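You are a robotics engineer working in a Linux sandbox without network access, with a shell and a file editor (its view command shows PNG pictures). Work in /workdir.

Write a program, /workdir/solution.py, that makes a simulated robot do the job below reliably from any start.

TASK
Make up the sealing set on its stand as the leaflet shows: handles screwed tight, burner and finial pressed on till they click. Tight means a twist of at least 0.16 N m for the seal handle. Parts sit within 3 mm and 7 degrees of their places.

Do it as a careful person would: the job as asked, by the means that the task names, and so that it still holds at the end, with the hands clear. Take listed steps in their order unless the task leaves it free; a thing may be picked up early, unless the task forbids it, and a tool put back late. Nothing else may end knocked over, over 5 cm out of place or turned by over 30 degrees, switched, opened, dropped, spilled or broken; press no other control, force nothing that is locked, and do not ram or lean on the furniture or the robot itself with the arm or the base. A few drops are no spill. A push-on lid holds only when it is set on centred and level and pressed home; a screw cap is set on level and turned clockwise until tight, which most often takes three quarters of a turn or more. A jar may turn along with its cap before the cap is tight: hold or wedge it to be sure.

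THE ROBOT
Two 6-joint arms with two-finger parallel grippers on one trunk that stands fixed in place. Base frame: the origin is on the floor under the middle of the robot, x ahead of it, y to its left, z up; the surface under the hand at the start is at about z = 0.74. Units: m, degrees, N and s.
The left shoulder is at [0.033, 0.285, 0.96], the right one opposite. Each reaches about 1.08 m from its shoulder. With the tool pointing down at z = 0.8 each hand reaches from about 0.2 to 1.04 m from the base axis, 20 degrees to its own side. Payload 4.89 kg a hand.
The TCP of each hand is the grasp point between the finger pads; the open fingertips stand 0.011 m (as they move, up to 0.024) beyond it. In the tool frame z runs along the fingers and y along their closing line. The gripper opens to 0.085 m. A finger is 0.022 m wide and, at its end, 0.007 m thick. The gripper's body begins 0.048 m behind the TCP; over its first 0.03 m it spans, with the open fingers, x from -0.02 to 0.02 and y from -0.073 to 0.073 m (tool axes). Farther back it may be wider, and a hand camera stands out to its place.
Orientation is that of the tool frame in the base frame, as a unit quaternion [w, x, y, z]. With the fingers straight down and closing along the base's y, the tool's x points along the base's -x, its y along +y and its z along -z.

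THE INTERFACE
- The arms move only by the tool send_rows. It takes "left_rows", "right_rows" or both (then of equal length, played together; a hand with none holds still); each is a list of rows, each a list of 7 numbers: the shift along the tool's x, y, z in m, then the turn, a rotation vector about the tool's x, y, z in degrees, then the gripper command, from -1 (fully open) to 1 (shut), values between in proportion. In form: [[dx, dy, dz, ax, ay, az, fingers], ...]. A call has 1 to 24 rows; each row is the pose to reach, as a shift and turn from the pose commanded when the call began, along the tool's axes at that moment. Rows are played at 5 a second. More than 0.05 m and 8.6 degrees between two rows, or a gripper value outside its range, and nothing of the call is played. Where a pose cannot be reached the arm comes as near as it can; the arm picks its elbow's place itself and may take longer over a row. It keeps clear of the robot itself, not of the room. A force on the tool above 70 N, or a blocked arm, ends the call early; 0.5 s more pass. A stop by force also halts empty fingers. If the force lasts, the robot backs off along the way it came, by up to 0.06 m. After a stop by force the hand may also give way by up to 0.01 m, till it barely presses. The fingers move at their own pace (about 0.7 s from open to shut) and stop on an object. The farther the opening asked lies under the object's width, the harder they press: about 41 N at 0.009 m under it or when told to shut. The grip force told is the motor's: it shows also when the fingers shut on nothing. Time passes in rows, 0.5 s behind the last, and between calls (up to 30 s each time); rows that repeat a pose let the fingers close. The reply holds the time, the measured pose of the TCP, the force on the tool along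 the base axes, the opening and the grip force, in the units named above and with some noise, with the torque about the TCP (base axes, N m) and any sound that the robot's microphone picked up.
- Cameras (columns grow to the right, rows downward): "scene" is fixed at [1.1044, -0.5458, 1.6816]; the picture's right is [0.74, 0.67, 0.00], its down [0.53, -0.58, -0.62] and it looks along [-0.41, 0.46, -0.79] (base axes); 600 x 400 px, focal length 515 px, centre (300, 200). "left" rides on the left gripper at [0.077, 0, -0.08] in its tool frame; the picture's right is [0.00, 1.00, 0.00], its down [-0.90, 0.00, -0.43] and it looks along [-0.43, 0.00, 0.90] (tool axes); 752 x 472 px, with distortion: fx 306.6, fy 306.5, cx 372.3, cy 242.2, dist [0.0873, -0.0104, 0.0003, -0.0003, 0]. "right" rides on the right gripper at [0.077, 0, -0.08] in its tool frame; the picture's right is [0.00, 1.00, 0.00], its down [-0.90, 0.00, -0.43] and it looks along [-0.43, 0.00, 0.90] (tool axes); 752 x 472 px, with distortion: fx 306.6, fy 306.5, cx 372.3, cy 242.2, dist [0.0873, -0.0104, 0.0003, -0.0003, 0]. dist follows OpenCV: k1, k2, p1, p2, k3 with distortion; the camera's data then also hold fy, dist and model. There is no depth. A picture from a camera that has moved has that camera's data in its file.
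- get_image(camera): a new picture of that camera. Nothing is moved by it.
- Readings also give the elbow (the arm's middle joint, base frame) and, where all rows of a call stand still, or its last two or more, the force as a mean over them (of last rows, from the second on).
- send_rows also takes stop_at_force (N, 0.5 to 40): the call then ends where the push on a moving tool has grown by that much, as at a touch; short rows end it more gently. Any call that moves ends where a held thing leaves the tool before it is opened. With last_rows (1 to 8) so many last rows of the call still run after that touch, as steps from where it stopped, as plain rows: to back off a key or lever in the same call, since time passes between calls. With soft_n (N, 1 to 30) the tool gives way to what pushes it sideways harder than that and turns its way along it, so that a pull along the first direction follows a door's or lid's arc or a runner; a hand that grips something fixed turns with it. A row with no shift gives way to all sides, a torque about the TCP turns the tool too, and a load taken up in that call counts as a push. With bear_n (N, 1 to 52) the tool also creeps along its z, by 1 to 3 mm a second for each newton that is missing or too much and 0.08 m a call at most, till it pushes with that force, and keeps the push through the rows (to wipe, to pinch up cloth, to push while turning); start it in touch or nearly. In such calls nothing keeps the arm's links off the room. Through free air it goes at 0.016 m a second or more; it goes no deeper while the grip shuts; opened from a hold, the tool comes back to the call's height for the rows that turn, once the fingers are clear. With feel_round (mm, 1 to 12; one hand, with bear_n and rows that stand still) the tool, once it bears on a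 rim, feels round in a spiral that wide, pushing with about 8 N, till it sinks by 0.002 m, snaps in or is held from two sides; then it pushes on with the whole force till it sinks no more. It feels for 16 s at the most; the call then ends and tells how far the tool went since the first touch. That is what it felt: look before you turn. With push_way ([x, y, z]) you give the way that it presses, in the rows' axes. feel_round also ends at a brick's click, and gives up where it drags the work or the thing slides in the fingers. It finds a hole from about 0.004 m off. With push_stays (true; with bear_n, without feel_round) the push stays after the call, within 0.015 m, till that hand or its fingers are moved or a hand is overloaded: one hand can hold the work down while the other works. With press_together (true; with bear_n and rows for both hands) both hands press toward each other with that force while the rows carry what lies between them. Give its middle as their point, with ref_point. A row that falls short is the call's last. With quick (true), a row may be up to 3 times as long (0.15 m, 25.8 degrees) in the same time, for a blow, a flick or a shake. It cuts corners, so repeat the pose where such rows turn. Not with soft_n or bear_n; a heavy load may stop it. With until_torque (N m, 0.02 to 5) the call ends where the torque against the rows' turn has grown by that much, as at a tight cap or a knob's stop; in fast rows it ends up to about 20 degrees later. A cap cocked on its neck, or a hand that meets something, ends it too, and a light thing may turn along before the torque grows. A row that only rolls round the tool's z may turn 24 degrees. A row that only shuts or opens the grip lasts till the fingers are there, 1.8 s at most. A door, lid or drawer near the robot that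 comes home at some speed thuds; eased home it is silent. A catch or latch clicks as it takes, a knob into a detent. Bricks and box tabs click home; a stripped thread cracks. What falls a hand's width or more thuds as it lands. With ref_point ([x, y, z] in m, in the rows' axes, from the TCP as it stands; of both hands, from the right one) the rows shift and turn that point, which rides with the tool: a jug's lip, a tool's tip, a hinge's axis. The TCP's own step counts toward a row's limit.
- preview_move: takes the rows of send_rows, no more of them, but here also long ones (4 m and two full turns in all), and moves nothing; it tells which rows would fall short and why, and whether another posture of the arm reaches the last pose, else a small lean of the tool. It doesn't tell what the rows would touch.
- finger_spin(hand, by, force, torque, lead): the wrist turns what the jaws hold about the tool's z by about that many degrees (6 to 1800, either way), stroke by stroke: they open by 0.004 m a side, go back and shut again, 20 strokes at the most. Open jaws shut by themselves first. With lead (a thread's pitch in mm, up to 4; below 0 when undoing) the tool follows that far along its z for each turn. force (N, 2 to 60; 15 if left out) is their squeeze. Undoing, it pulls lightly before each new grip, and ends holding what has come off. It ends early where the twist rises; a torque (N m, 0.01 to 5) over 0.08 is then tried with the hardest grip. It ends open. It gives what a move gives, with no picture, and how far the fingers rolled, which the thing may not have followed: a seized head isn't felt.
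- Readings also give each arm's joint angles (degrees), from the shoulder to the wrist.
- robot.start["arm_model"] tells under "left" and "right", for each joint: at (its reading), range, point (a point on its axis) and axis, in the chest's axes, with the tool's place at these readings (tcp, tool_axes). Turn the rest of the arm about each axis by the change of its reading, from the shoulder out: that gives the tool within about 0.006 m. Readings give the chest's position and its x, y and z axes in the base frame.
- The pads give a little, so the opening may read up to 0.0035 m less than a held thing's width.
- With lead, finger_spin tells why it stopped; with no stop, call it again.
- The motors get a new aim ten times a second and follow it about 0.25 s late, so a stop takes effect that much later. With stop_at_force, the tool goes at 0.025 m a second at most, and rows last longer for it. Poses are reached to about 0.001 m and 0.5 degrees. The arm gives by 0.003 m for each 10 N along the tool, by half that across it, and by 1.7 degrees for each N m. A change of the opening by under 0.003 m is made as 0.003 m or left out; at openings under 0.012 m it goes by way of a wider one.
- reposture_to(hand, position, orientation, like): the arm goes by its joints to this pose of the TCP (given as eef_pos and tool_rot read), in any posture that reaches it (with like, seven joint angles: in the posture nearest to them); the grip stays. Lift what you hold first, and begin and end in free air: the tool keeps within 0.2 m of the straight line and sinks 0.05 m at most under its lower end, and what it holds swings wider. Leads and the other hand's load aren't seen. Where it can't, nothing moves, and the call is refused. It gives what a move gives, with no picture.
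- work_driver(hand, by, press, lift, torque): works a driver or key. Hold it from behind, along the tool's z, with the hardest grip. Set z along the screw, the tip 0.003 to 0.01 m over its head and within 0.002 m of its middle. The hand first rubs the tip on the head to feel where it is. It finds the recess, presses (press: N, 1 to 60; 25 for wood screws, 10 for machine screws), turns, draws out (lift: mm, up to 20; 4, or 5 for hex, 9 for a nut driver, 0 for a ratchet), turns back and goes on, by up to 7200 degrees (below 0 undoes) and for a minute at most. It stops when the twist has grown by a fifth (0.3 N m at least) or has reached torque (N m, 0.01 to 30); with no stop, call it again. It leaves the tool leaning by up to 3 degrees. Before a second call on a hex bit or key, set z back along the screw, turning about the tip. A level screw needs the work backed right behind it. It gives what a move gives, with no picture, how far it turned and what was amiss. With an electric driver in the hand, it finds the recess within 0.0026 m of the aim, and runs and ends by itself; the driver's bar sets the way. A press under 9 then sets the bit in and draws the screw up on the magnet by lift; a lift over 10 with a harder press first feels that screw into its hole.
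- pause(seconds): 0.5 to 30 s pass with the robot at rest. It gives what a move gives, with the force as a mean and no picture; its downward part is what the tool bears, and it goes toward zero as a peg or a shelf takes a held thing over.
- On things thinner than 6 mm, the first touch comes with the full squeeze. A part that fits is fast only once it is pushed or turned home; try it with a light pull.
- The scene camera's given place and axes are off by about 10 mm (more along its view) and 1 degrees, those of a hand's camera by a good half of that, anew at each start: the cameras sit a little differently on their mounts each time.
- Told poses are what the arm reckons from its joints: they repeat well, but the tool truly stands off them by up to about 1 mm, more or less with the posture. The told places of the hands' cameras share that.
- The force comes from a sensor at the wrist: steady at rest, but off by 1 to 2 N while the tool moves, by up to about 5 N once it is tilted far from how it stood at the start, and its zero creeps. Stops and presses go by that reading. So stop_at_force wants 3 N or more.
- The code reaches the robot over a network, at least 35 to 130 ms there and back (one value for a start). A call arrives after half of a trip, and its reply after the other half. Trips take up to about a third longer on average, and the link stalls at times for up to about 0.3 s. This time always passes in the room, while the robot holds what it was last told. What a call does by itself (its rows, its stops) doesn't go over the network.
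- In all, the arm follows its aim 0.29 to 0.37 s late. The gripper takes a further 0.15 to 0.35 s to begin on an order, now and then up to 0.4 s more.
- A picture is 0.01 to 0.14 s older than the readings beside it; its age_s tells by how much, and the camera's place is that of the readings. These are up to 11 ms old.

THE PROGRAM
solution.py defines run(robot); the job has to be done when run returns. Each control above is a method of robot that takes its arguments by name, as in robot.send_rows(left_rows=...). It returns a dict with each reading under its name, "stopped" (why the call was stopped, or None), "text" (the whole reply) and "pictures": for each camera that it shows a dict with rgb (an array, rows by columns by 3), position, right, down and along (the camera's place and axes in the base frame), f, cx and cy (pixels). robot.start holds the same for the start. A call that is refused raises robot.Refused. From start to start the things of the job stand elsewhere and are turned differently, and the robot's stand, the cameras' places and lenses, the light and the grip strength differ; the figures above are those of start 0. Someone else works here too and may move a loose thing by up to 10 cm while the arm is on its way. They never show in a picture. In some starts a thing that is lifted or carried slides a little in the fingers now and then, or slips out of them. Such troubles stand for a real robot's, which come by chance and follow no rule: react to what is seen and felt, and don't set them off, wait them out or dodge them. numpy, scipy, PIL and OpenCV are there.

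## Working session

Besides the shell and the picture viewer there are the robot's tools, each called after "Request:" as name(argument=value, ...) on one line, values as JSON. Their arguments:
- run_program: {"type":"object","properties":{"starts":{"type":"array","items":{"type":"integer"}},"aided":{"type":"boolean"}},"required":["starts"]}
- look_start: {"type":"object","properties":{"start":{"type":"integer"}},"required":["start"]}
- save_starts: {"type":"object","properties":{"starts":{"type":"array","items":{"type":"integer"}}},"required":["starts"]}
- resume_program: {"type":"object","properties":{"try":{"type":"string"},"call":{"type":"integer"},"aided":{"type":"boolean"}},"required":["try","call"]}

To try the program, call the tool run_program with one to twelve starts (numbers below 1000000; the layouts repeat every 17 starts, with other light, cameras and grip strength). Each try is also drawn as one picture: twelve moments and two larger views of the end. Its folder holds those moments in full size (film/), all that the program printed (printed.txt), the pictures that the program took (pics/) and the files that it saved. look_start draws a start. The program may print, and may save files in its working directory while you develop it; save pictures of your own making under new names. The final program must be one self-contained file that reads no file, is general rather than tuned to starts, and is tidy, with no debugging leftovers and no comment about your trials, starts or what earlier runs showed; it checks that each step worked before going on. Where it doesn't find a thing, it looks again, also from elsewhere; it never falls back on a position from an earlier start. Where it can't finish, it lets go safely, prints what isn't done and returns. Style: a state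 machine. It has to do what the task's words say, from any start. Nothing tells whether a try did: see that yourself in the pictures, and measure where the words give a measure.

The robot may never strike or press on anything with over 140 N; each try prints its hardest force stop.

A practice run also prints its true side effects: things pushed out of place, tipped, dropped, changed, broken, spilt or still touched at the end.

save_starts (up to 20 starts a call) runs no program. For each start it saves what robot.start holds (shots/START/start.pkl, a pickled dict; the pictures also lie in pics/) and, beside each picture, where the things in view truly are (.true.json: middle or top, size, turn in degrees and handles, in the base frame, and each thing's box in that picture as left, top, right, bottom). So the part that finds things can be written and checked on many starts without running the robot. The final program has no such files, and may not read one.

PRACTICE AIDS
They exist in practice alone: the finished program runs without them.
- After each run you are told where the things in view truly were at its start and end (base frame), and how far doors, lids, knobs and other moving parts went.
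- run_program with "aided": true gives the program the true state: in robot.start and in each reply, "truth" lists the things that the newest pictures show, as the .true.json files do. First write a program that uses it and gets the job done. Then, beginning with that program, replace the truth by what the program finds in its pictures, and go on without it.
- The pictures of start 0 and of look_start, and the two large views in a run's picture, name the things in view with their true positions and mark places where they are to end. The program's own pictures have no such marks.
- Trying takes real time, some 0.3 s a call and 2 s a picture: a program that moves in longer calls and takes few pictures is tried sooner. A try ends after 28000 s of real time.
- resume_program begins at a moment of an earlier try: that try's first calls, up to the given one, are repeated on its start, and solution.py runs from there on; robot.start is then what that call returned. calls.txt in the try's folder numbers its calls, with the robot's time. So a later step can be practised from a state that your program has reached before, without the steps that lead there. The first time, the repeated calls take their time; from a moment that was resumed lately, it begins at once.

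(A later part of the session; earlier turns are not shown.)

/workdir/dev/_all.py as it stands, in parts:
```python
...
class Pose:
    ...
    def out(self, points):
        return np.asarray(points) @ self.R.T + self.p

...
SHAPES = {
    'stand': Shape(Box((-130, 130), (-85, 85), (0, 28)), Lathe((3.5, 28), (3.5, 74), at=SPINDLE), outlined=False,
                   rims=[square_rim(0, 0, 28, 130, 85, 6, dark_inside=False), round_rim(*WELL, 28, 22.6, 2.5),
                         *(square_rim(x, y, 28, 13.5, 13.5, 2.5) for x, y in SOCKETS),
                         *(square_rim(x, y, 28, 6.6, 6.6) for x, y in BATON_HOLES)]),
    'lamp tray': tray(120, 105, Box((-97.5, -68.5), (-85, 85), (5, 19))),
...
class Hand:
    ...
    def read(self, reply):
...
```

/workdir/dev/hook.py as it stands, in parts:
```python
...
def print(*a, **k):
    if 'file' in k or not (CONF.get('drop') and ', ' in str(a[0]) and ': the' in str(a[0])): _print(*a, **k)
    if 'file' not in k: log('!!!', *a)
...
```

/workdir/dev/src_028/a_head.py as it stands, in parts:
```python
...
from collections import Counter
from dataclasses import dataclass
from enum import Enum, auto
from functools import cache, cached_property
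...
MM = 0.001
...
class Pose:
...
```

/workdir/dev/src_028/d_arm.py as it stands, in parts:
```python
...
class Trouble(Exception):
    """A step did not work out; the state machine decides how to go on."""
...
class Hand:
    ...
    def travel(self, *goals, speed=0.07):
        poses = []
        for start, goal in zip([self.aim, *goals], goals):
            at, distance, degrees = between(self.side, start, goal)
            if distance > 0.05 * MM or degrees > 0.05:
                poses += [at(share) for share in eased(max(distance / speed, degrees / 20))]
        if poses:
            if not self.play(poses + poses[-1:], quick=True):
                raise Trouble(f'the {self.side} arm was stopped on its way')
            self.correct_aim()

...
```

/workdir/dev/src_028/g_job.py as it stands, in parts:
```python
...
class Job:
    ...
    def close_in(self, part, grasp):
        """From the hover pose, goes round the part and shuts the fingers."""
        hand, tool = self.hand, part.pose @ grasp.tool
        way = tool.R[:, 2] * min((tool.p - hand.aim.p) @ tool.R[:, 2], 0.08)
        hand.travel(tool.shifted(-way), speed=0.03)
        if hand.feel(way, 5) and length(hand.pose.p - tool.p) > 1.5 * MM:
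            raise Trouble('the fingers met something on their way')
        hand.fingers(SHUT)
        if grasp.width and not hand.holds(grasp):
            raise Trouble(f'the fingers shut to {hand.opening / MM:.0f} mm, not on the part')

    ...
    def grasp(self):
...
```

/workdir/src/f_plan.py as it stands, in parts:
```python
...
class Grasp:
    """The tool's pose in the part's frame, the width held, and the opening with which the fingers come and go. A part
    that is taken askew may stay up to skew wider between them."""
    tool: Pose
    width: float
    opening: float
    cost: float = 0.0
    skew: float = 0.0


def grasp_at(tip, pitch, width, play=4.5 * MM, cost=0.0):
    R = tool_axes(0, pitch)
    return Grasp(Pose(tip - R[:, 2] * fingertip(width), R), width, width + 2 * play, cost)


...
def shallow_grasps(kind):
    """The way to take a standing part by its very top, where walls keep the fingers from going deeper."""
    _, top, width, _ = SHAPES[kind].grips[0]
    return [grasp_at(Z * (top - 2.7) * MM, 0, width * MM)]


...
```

```bash
cd /workdir && python - <<'EOF'
def rep(p,a,b):
    s=open(p).read(); assert s.count(a)==1,a
    open(p,'w').write(s.replace(a,b))
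f='src/f_plan.py'
rep(f,'''    that is taken askew may stay up to skew wider between them."""''','''    that is taken askew may stay up to skew wider between them. Fingers that may rest on a rim go deeper by dip."""''')
rep(f,'''    skew: float = 0.0
''','''    skew: float = 0.0
    dip: float = 0.0
''')
rep(f,'''    """The way to take a standing part by its very top, where walls keep the fingers from going deeper."""
    _, top, width, _ = SHAPES[kind].grips[0]
    return [grasp_at(Z * (top - 2.7) * MM, 0, width * MM)]''','''    """The way to take a standing part by its very top, where a tray's rim keeps the fingers from going deeper."""
    _, top, width, _ = SHAPES[kind].grips[0]
    return [replace(grasp_at(Z * (top - 2.7) * MM, 0, width * MM), dip=1.6 * MM)]''')
rep('src/a_head.py','from dataclasses import dataclass\n','from dataclasses import dataclass, replace\n')
rep('src/g_job.py','''        hand, tool = self.hand, part.pose @ grasp.tool
        way =''','''        hand, tool = self.hand, part.pose @ grasp.tool @ Pose(Z * grasp.dip)
        way =''')
EOF
echo '{"corner": 2, "until": "handle 1", "cap": 900}' > dev/conf.json && dev/build.sh
```

```text
2426 solution.py
```

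Request:
run_program(starts=[1003,1004,1005,1014])

```text
start 1003: the program ran to its end; ended at 404 s after 178 calls; force stops 0; side effects: none; picture: runs/030_start1003/film.png
truly, at the start (base frame, m): sealing stand middle [0.759, -0.035, 0.777], turned -167.0 degrees; seal die middle [0.786, -0.354, 0.769], turned 94.0 degrees; seal ferrule middle [0.72, -0.352, 0.751], turned 88.0 degrees; seal die middle [0.788, -0.294, 0.769], turned 83.0 degrees; seal ferrule middle [0.706, -0.282, 0.751], turned -107.0 degrees; seal die middle [0.79, -0.234, 0.769], turned 91.0 degrees; seal ferrule middle [0.744, -0.245, 0.751], turned -104.0 degrees; spirit lamp middle [0.685, 0.187, 0.769], turned 176.0 degrees; lamp snuffer middle [0.711, 0.305, 0.758], turned 85.0 degrees; ribbon spool middle [0.798, 0.304, 0.753], turned -4.0 degrees; ribbon spool middle [0.778, 0.176, 0.753], turned 85.0 degrees; wax baton middle [0.64, 0.312, 0.79], turned 85.0 degrees; wax baton middle [0.633, 0.229, 0.79], turned 85.0 degrees; wax baton middle [0.629, 0.187, 0.79], turned 85.0 degrees; wax baton middle [0.637, 0.271, 0.79], turned 85.0 degrees; seal handle middle [0.652, -0.349, 0.779], turned 88.0 degrees
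truly, at the end (base frame, m): sealing stand middle [0.759, -0.035, 0.777], turned -167.0 degrees; seal die middle [0.744, -0.085, 0.778], turned 103.0 degrees; seal ferrule middle [0.745, -0.085, 0.786], turned 125.0 degrees; seal die middle [0.804, -0.07, 0.778], turned 103.0 degrees; seal ferrule middle [0.805, -0.07, 0.786], turned -100.0 degrees; seal die middle [0.865, -0.057, 0.778], turned 103.0 degrees; seal ferrule middle [0.865, -0.057, 0.786], turned -100.0 degrees; spirit lamp middle [0.685, 0.187, 0.769], turned 176.0 degrees; lamp snuffer middle [0.711, 0.305, 0.758], turned 85.0 degrees; ribbon spool middle [0.798, 0.304, 0.753], turned -4.0 degrees; ribbon spool middle [0.778, 0.176, 0.753], turned 85.0 degrees; wax baton middle [0.64, 0.312, 0.79], turned 85.0 degrees; wax baton middle [0.633, 0.229, 0.79], turned 85.0 degrees; wax baton middle [0.629, 0.187, 0.79], turned 85.0 degrees; wax baton middle [0.637, 0.271, 0.79], turned 85.0 degrees; seal handle middle [0.651, -0.349, 0.779], turned 88.0 degrees
ferrule 2, PLAN: no part can be got at
time 404.0 calls 178

start 1004: the program ran to its end; ended at 416 s after 176 calls; force stops 0; side effects: none; picture: runs/030_start1004/film.png
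truly, at the start (base frame, m): sealing stand middle [0.677, -0.092, 0.777], turned 0.0 degrees; seal die middle [0.745, -0.428, 0.769], turned 97.0 degrees; seal ferrule middle [0.679, -0.429, 0.751], turned 91.0 degrees; seal die middle [0.743, -0.368, 0.769], turned 86.0 degrees; seal ferrule middle [0.677, -0.369, 0.751], turned 91.0 degrees; seal die middle [0.742, -0.308, 0.769], turned 94.0 degrees; seal ferrule middle [0.676, -0.309, 0.751], turned 91.0 degrees; spirit lamp middle [0.663, 0.102, 0.769], turned 93.0 degrees; lamp snuffer middle [0.642, 0.227, 0.758], turned 91.0 degrees; ribbon spool middle [0.721, 0.176, 0.753], turned 91.0 degrees; ribbon spool middle [0.734, 0.303, 0.748], turned 25.0 degrees; wax baton middle [0.571, 0.227, 0.79], turned 91.0 degrees; wax baton middle [0.573, 0.143, 0.79], turned 91.0 degrees; wax baton middle [0.574, 0.101, 0.79], turned 91.0 degrees; wax baton middle [0.572, 0.185, 0.79], turned 91.0 degrees; seal handle middle [0.611, -0.431, 0.779], turned 91.0 degrees
truly, at the end (base frame, m): sealing stand middle [0.677, -0.092, 0.777], turned 0.0 degrees; seal die middle [0.703, -0.047, 0.778], turned 91.0 degrees; seal ferrule middle [0.641, -0.047, 0.786], turned 128.0 degrees; seal die middle [0.579, -0.047, 0.778], turned 90.0 degrees; seal ferrule middle [0.58, -0.047, 0.786], turned 145.0 degrees; seal die middle [0.641, -0.047, 0.778], turned 90.0 degrees; seal ferrule middle [0.704, -0.046, 0.786], turned 111.0 degrees; spirit lamp middle [0.663, 0.102, 0.769], turned 93.0 degrees; lamp snuffer middle [0.642, 0.227, 0.758], turned 91.0 degrees; ribbon spool middle [0.721, 0.176, 0.753], turned 91.0 degrees; ribbon spool middle [0.734, 0.303, 0.748], turned 25.0 degrees; wax baton middle [0.571, 0.227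, 0.79], turned 91.0 degrees; wax baton middle [0.573, 0.143, 0.79], turned 91.0 degrees; wax baton middle [0.574, 0.101, 0.79], turned 91.0 degrees; wax baton middle [0.572, 0.185, 0.79], turned 91.0 degrees; seal handle middle [0.61, -0.43, 0.779], turned 91.0 degrees
ferrule 2, PLAN: no part can be got at
time 415.9 calls 176

start 1005: the program ran to its end; ended at 597 s after 246 calls; force stops 0; side effects: none; picture: runs/030_start1005/film.png
truly, at the start (base frame, m): sealing stand middle [0.723, -0.044, 0.777], turned 73.0 degrees; seal die middle [0.718, -0.375, 0.769], turned 83.0 degrees; seal ferrule middle [0.654, -0.36, 0.751], turned 77.0 degrees; seal die middle [0.731, -0.317, 0.769], turned 72.0 degrees; seal ferrule middle [0.646, -0.293, 0.751], turned -13.0 degrees; seal die middle [0.745, -0.258, 0.769], turned 80.0 degrees; seal ferrule middle [0.68, -0.243, 0.751], turned 77.0 degrees; spirit lamp middle [0.738, 0.157, 0.769], turned -43.0 degrees; lamp snuffer middle [0.778, 0.285, 0.758], turned 77.0 degrees; ribbon spool middle [0.843, 0.216, 0.753], turned 77.0 degrees; ribbon spool middle [0.827, 0.149, 0.753], turned 77.0 degrees; wax baton middle [0.709, 0.302, 0.79], turned 77.0 degrees; wax baton middle [0.691, 0.22, 0.79], turned 77.0 degrees; wax baton middle [0.681, 0.179, 0.79], turned 77.0 degrees; wax baton middle [0.7, 0.261, 0.79], turned 77.0 degrees; seal handle middle [0.587, -0.345, 0.779], turned 77.0 degrees
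truly, at the end (base frame, m): sealing stand middle [0.723, -0.044, 0.777], turned 73.0 degrees; seal die middle [0.652, -0.124, 0.778], turned 73.0 degrees; seal ferrule middle [0.671, -0.065, 0.786], turned 81.0 degrees; seal die middle [0.688, -0.006, 0.778], turned 73.0 degrees; seal ferrule middle [0.652, -0.124, 0.786], turned -12.0 degrees; seal die middle [0.67, -0.065, 0.778], turned 73.0 degrees; seal ferrule middle [0.688, -0.006, 0.786], turned -40.0 degrees; spirit lamp middle [0.738, 0.157, 0.769], turned -43.0 degrees; lamp snuffer middle [0.778, 0.285, 0.758], turned 77.0 degrees; ribbon spool middle [0.843, 0.216, 0.753], turned 77.0 degrees; ribbon spool middle [0.827, 0.149, 0.753], turned 77.0 degrees; wax baton middle [0.709, 0.302, 0.79], turned 77.0 degrees; wax baton middle [0.691, 0.22, 0.79], turned 77.0 degrees; wax baton middle [0.681, 0.179, 0.79], turned 77.0 degrees; wax baton middle [0.7, 0.261, 0.79], turned 77.0 degrees; seal handle middle [0.587, -0.345, 0.779], turned 77.0 degrees
ferrule 2, PLAN: no part can be got at
ferrule 3, CARRY: the right arm was stopped on its way
ferrule 3, APPROACH: there is less room for the fingers than there seemed to be
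time 596.6 calls 246

start 1014: the program ran to its end; ended at 413 s after 176 calls; force stops 0; side effects: none; picture: runs/030_start1014/film.png
truly, at the start (base frame, m): sealing stand middle [0.741, -0.044, 0.777], turned 24.0 degrees; seal die middle [0.753, -0.356, 0.769], turned 96.0 degrees; seal ferrule middle [0.687, -0.356, 0.751], turned 90.0 degrees; seal die middle [0.753, -0.296, 0.769], turned 85.0 degrees; seal ferrule middle [0.687, -0.296, 0.751], turned 90.0 degrees; seal die middle [0.753, -0.236, 0.769], turned 93.0 degrees; seal ferrule middle [0.687, -0.236, 0.751], turned 90.0 degrees; spirit lamp middle [0.666, 0.181, 0.769], turned 90.0 degrees; lamp snuffer middle [0.666, 0.301, 0.758], turned 90.0 degrees; ribbon spool middle [0.744, 0.248, 0.753], turned 90.0 degrees; ribbon spool middle [0.747, 0.364, 0.748], turned 24.0 degrees; wax baton middle [0.595, 0.302, 0.79], turned 90.0 degrees; wax baton middle [0.595, 0.218, 0.79], turned 90.0 degrees; wax baton middle [0.595, 0.176, 0.79], turned 90.0 degrees; wax baton middle [0.595, 0.26, 0.79], turned 90.0 degrees; seal handle middle [0.619, -0.356, 0.779], turned 90.0 degrees
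truly, at the end (base frame, m): sealing stand middle [0.741, -0.044, 0.777], turned 24.0 degrees; seal die middle [0.747, 0.008, 0.778], turned 114.0 degrees; seal ferrule middle [0.747, 0.008, 0.786], turned 115.0 degrees; seal die middle [0.691, -0.018, 0.778], turned 114.0 degrees; seal ferrule middle [0.691, -0.018, 0.786], turned 137.0 degrees; seal die middle [0.634, -0.043, 0.778], turned 114.0 degrees; seal ferrule middle [0.634, -0.043, 0.786], turned 114.0 degrees; spirit lamp middle [0.666, 0.181, 0.769], turned 90.0 degrees; lamp snuffer middle [0.666, 0.301, 0.758], turned 90.0 degrees; ribbon spool middle [0.744, 0.248, 0.753], turned 90.0 degrees; ribbon spool middle [0.747, 0.364, 0.748], turned 24.0 degrees; wax baton middle [0.595, 0.302, 0.79], turned 90.0 degrees; wax baton middle [0.595, 0.218, 0.79], turned 90.0 degrees; wax baton middle [0.595, 0.176, 0.79], turned 90.0 degrees; wax baton middle [0.595, 0.26, 0.79], turned 90.0 degrees; seal handle middle [0.618, -0.355, 0.779], turned 90.0 degrees
ferrule 2, PLAN: no part can be got at
time 412.5 calls 176
```

```bash
cd /workdir; echo '{}' > dev/conf.json; for r in 1003 1004 1014; do echo "--- $r"; awk '/PLAN \[ferrule 1\]/{f=1} f' runs/030_start$r/log.txt | awk '/9\.3\] open/{s=1} /== GRASP/{if(s)g=4; s=0} g>0{g--; if(g<1)print}' | cut -c1-130; done; echo --- 1005; awk '/PLAN \[ferrule 2\]/{f=1} f' runs/030_start1005/log.txt | awk '/== GRASP/{g=4} /plan_step|stopped|FORCED|!!!|^ +ferrule \[/{print} g>0{g--; if(g<1)print}' | cut -c1-200;  cat dev/syn0.txt dev/syn1.txt | grep -c .; grep -h FAIL dev/syn0.txt dev/syn1.txt; echo; cat dev/syn?.txt | grep -oE '[a-z]+( [0-9])?( \([a-z]+\))?:[a-z]{3}[LS]' | sed -E 's/ [0-9]//' | sort | uniq -c
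```

```text
--- 1003
#86 t=164.2 send_r r 1 {} p=[ 719.1 -352.2  777.5] F=[0.0, -0.4, 0.1] T=[0.05, -0.02, 0.01] w=20.8/50.6
#98 t=183.4 send_r r 1 {} p=[ 706.4 -281.9  776.6] F=[0.2, -0.4, 0.4] T=[0.06, 0.03, 0.0] w=19.6/50.0
#131 t=304.0 send_r r 1 {} p=[ 812.6 -379.5  778. ] F=[0.5, -0.5, 2.3] T=[-0.03, 0.0, 0.01] w=19.2/50.9
#156 t=370.2 send_r r 1 {} p=[ 818.4 -211.1  778.1] F=[0.0, 0.3, 2.5] T=[0.12, -0.01, -0.02] w=19.6/50.6
--- 1004
#86 t=171.7 send_r r 1 {} p=[ 675.6 -309.4  776.9] F=[0.3, -0.7, 0.6] T=[0.09, 0.01, 0.0] w=20.8/41.7
#98 t=190.7 send_r r 1 {} p=[ 678.8 -429.3  777.1] F=[0.8, -0.5, -0.3] T=[0.09, 0.11, 0.02] w=19.6/41.8
#131 t=313.0 send_r r 1 {} p=[ 773.  -450.3  778.4] F=[1.0, -0.3, 4.1] T=[-0.02, 0.14, 0.03] w=19.2/41.3
#156 t=380.9 send_r r 1 {} p=[ 768.3 -282.7  778.4] F=[0.9, -0.3, 2.0] T=[0.12, 0.13, 0.0] w=20.8/41.9
--- 1014
#86 t=166.1 send_r r 1 {} p=[ 687.9 -355.9  776.8] F=[-0.2, -0.4, 0.3] T=[0.04, -0.01, 0.01] w=20.7/41.9
#98 t=185.0 send_r r 1 {} p=[ 687.5 -295.9  777.2] F=[0.0, -0.2, -0.1] T=[-0.01, 0.01, 0.01] w=19.9/41.4
#131 t=307.8 send_r r 1 {} p=[ 781.1 -379.5  778.6] F=[-0.7, -0.4, 2.6] T=[-0.02, -0.04, 0.0] w=19.1/41.6
#156 t=377.8 send_r r 1 {} p=[ 780.2 -211.5  778.3] F=[-0.3, -0.6, 2.3] T=[0.08, -0.03, 0.01] w=20.7/41.8
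--- 1005
   plan_step 53.8s: None
!!! ferrule 2, PLAN: no part can be got at
       ferrule [ 739.99 -404.91  745.  ] tilt 0.0 az 0 yaw 0.0
       ferrule [ 777.47 -241.65  745.  ] tilt 0.0 az 0 yaw 0.0
   plan_step 54.9s: right cost 4.4 pitch 0 tip [0.  0.  9.3] open 30.0 final False pick [ 739.99 -404.91  745.  ] tilt 0.0 az 0 yaw -15.0 goal [ 723.2  -284.09  745.  ] tilt 0.0 az 0 yaw 0.0
#131 t=315.3 send_r r 1 {} p=[ 740.2 -404.6  778. ] F=[-0.4, -0.5, 2.1] T=[-0.06, -0.03, 0.0] w=19.1/49.1
#136 t=323.2 send_r r 4 {'stop_at_force': 4} p=[ 723.5 -284.4  778.1] F=[0.0, 0.1, 0.8] T=[-0.02, -0.02, 0.02] w=19.1/48.9 stopped in row 4 (right hand): the force on the tool changed by as much as wa
   plan_step 1.9s: right cost 4.6 pitch 0 tip [0. 0. 4.] open 30.0 final True pick [ 723.2  -284.09  745.  ] tilt 0.0 az 0 yaw 0.0 goal [669.58 -65.4  779.41] tilt 0.0 az 0 yaw 12.9
#143 t=336.8 send_r r 1 {} p=[ 723.4 -284.   773.6] F=[-0.5, 0.3, 0.6] T=[-0.03, -0.04, 0.02] w=19.1/48.5
#148 t=346.1 send_r r 12 {'stop_at_force': 4} p=[670.3 -65.  808.7] F=[0.2, 0.3, 0.7] T=[-0.02, -0.01, 0.02] w=19.1/49.0 stopped in row 12 (right hand): the force on the tool changed by as much as was
   plan_step 26.7s: right cost 4.4 pitch 0 tip [0.  0.  9.3] open 30.0 final False pick [ 777.47 -241.65  745.  ] tilt 0.0 az 0 yaw 0.0 goal [ 703.39 -283.9   745.  ] tilt 0.0 az 0 yaw 0.0
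#156 t=385.4 send_r r 1 {} p=[ 777.  -240.8  777.7] F=[-0.3, 0.1, 2.6] T=[0.03, -0.03, 0.02] w=19.6/49.2
#161 t=393.1 send_r r 4 {'stop_at_force': 4} p=[ 703.7 -283.9  777.9] F=[0.0, 0.1, 0.7] T=[-0.03, 0.03, 0.02] w=19.6/48.5 stopped in row 4 (right hand): the force on the tool changed by as much as was
   plan_step 1.9s: right cost 4.6 pitch 0 tip [0. 0. 4.] open 30.0 final True pick [ 703.39 -283.9   745.  ] tilt 0.0 az 0 yaw 0.0 goal [688.07  -5.88 779.5 ] tilt 0.0 az 0 yaw 27.9
#168 t=406.7 send_r r 1 {} p=[ 703.5 -283.6  773.6] F=[0.1, 0.1, 0.6] T=[0.0, 0.03, 0.01] w=19.6/48.8
#170 t=410.6 send_r r 11 q p=[ 694.2 -105.5  839.1] F=[-0.2, 0.7, -0.1] T=[-0.09, -0.02, 0.01] w=0.0/35.5 stopped in row 7 (right hand): the held thing left the tool; the commanded pose is now the mea
!!! ferrule 3, CARRY: the right arm was stopped on its way
       ferrule [ 692.61 -201.61  750.45] tilt 90.0 az 80 yaw 80.4
       ferrule [ 692.73 -201.86  750.45] tilt 90.0 az 80 yaw 80.1
   plan_step 14.5s: left cost 23.7 pitch 90 tip [-3.  0. 12.] open 30.0 final False pick [ 692.73 -201.86  750.45] tilt 90.0 az 80 yaw -163.3 goal [589.19  74.58 750.45] tilt 90.0 az 164 yaw -79.8
!!! ferrule 3, APPROACH: there is less room for the fingers than there seemed to be
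   plan_step 13.2s: left cost 25.1 pitch 90 tip [ 3.  0. 12.] open 30.0 final False pick [ 693.21 -201.26  750.45] tilt 90.0 az 81 yaw -8.8 goal [577.5   78.32 750.45] tilt 90.0 az -16 yaw 163.6
#201 t=489.9 send_r l 1 {} p=[ 691.  -189.4  771.5] F=[0.3, 1.1, 0.2] T=[-0.16, 0.02, -0.03] w=20.0/48.7
#206 t=499.7 send_r l 7 {'stop_at_force': 4} p=[589.2  75.1 772.2] F=[-0.1, 1.0, 0.9] T=[-0.15, -0.05, 0.01] w=19.6/49.0 stopped in row 7 (left hand): the force on the tool changed by as much as was a
       ferrule [591.41  81.09 750.45] tilt 90.0 az 163 yaw 163.2
   plan_step 24.5s: left cost 16.3 pitch 45 tip [0. 0. 2.] open 30.0 final False pick [579.92  84.55 750.45] tilt 90.0 az -17 yaw 163.2 goal [544.64 116.39 745.23] tilt 30.0 az -15 yaw -15.0
#219 t=551.7 send_r l 1 {} p=[597.8  73.8 768. ] F=[-0.6, -1.0, 1.7] T=[0.04, -0.14, -0.12] w=19.1/48.9
#225 t=560.9 send_r l 1 {'stop_at_force': 4} p=[538.7 117.1 771. ] F=[0.5, 1.1, -0.2] T=[-0.18, -0.02, -0.05] w=19.1/48.9 stopped in row 1 (left hand): the force on the tool changed by as much as was 
       ferrule [544.61 115.55 740.  ] tilt 0.0 az 0 yaw 0.0
   plan_step 1.3s: left cost 4.6 pitch 0 tip [0. 0. 4.] open 30.0 final True pick [544.61 115.55 740.  ] tilt 0.0 az 0 yaw -15.0 goal [687.8   -5.18 779.6 ] tilt 0.0 az 0 yaw -17.0
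#238 t=584.7 send_r l 1 {} p=[545.  115.3 768.4] F=[0.3, 0.2, -0.1] T=[-0.03, 0.05, 0.0] w=19.1/48.6
#243 t=593.7 send_r l 12 {'stop_at_force': 4} p=[688.9  -6.  808.1] F=[0.2, 0.4, 0.8] T=[-0.09, 0.01, -0.02] w=19.1/49.6 stopped in row 12 (left hand): the force on the tool changed by as much as was 
!!! time 596.6 calls 246
140
34 FAIL ferrule 3 [90. 83. 11.] handle 3:hanL14 handle 3:hanS10 119s
118 ferrule 3:hanL14 FAIL ferrule 3 [93. 76. 11.] handle 3:hanS10 184s

      1 burner:burS
      2 ferrule:hanL
     11 ferrule:hanS
     71 handle:hanL
    146 handle:hanS
```

```bash
cd /workdir && grep -n "stopped" dev/rec.py | cut -c1-220; python - <<'EOF'
def rep(p,a,b):
    s=open(p).read(); assert s.count(a)==1,a
    open(p,'w').write(s.replace(a,b))
rep('src/d_arm.py','''                raise Trouble(f'the {self.side} arm was stopped on its way')''','''                reason = (self.stopped or 'out of reach').split(';')[0]
                raise Trouble(f'the {self.side} arm did not get there, {reason}')''')
EOF
dev/build.sh final; awk 'length>120' solution.py; python dev/unused.py | grep -v '^def'; grep -nE "open\(|pickle|/workdir|truth|import (os|sys|json)" solution.py; cat dev/conf.json; cd dev && OMP_NUM_THREADS=1 timeout 560 python t_syn.py 118 119
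```

```text
2244 solution.py
undefined set()
{}
118 ferrule 3:hanL14 ferrule 3:ferS4 handle 3:hanS10 172s
```

```bash
cd /workdir && python - <<'EOF'
import numpy as np,glob
used={int(d.split('start')[-1].split('_')[0]) for d in glob.glob('runs/*_start*')}
rng=np.random.default_rng(31); out=[]
for L in (0,7,10,11,13,14,1,3,5,8,12,16):
    s=int(rng.integers(200,58000))*17+L; assert s not in used; out.append(s)
print(out)
EOF
```

```text
[542266, 890858, 488148, 69898, 565960, 664425, 80785, 467724, 351429, 669043, 688563, 42380]
```

```bash
cd /workdir && sed -i "s/reason = (self.stopped or 'out of reach').split/reason = str(self.stopped or 'out of reach').split/" src/d_arm.py && dev/build.sh final && grep -n "reason" solution.py && cp solution.py dev/solution_031.py && cp -r src dev/src_031 && md5sum solution.py
```

```text
2244 solution.py
1068:                reason = str(self.stopped or 'out of reach').split(';')[0]
1069:                raise Trouble(f'the {self.side} arm did not get there, {reason}')
cab806b7ea31689c4792fa7349472947  solution.py
```

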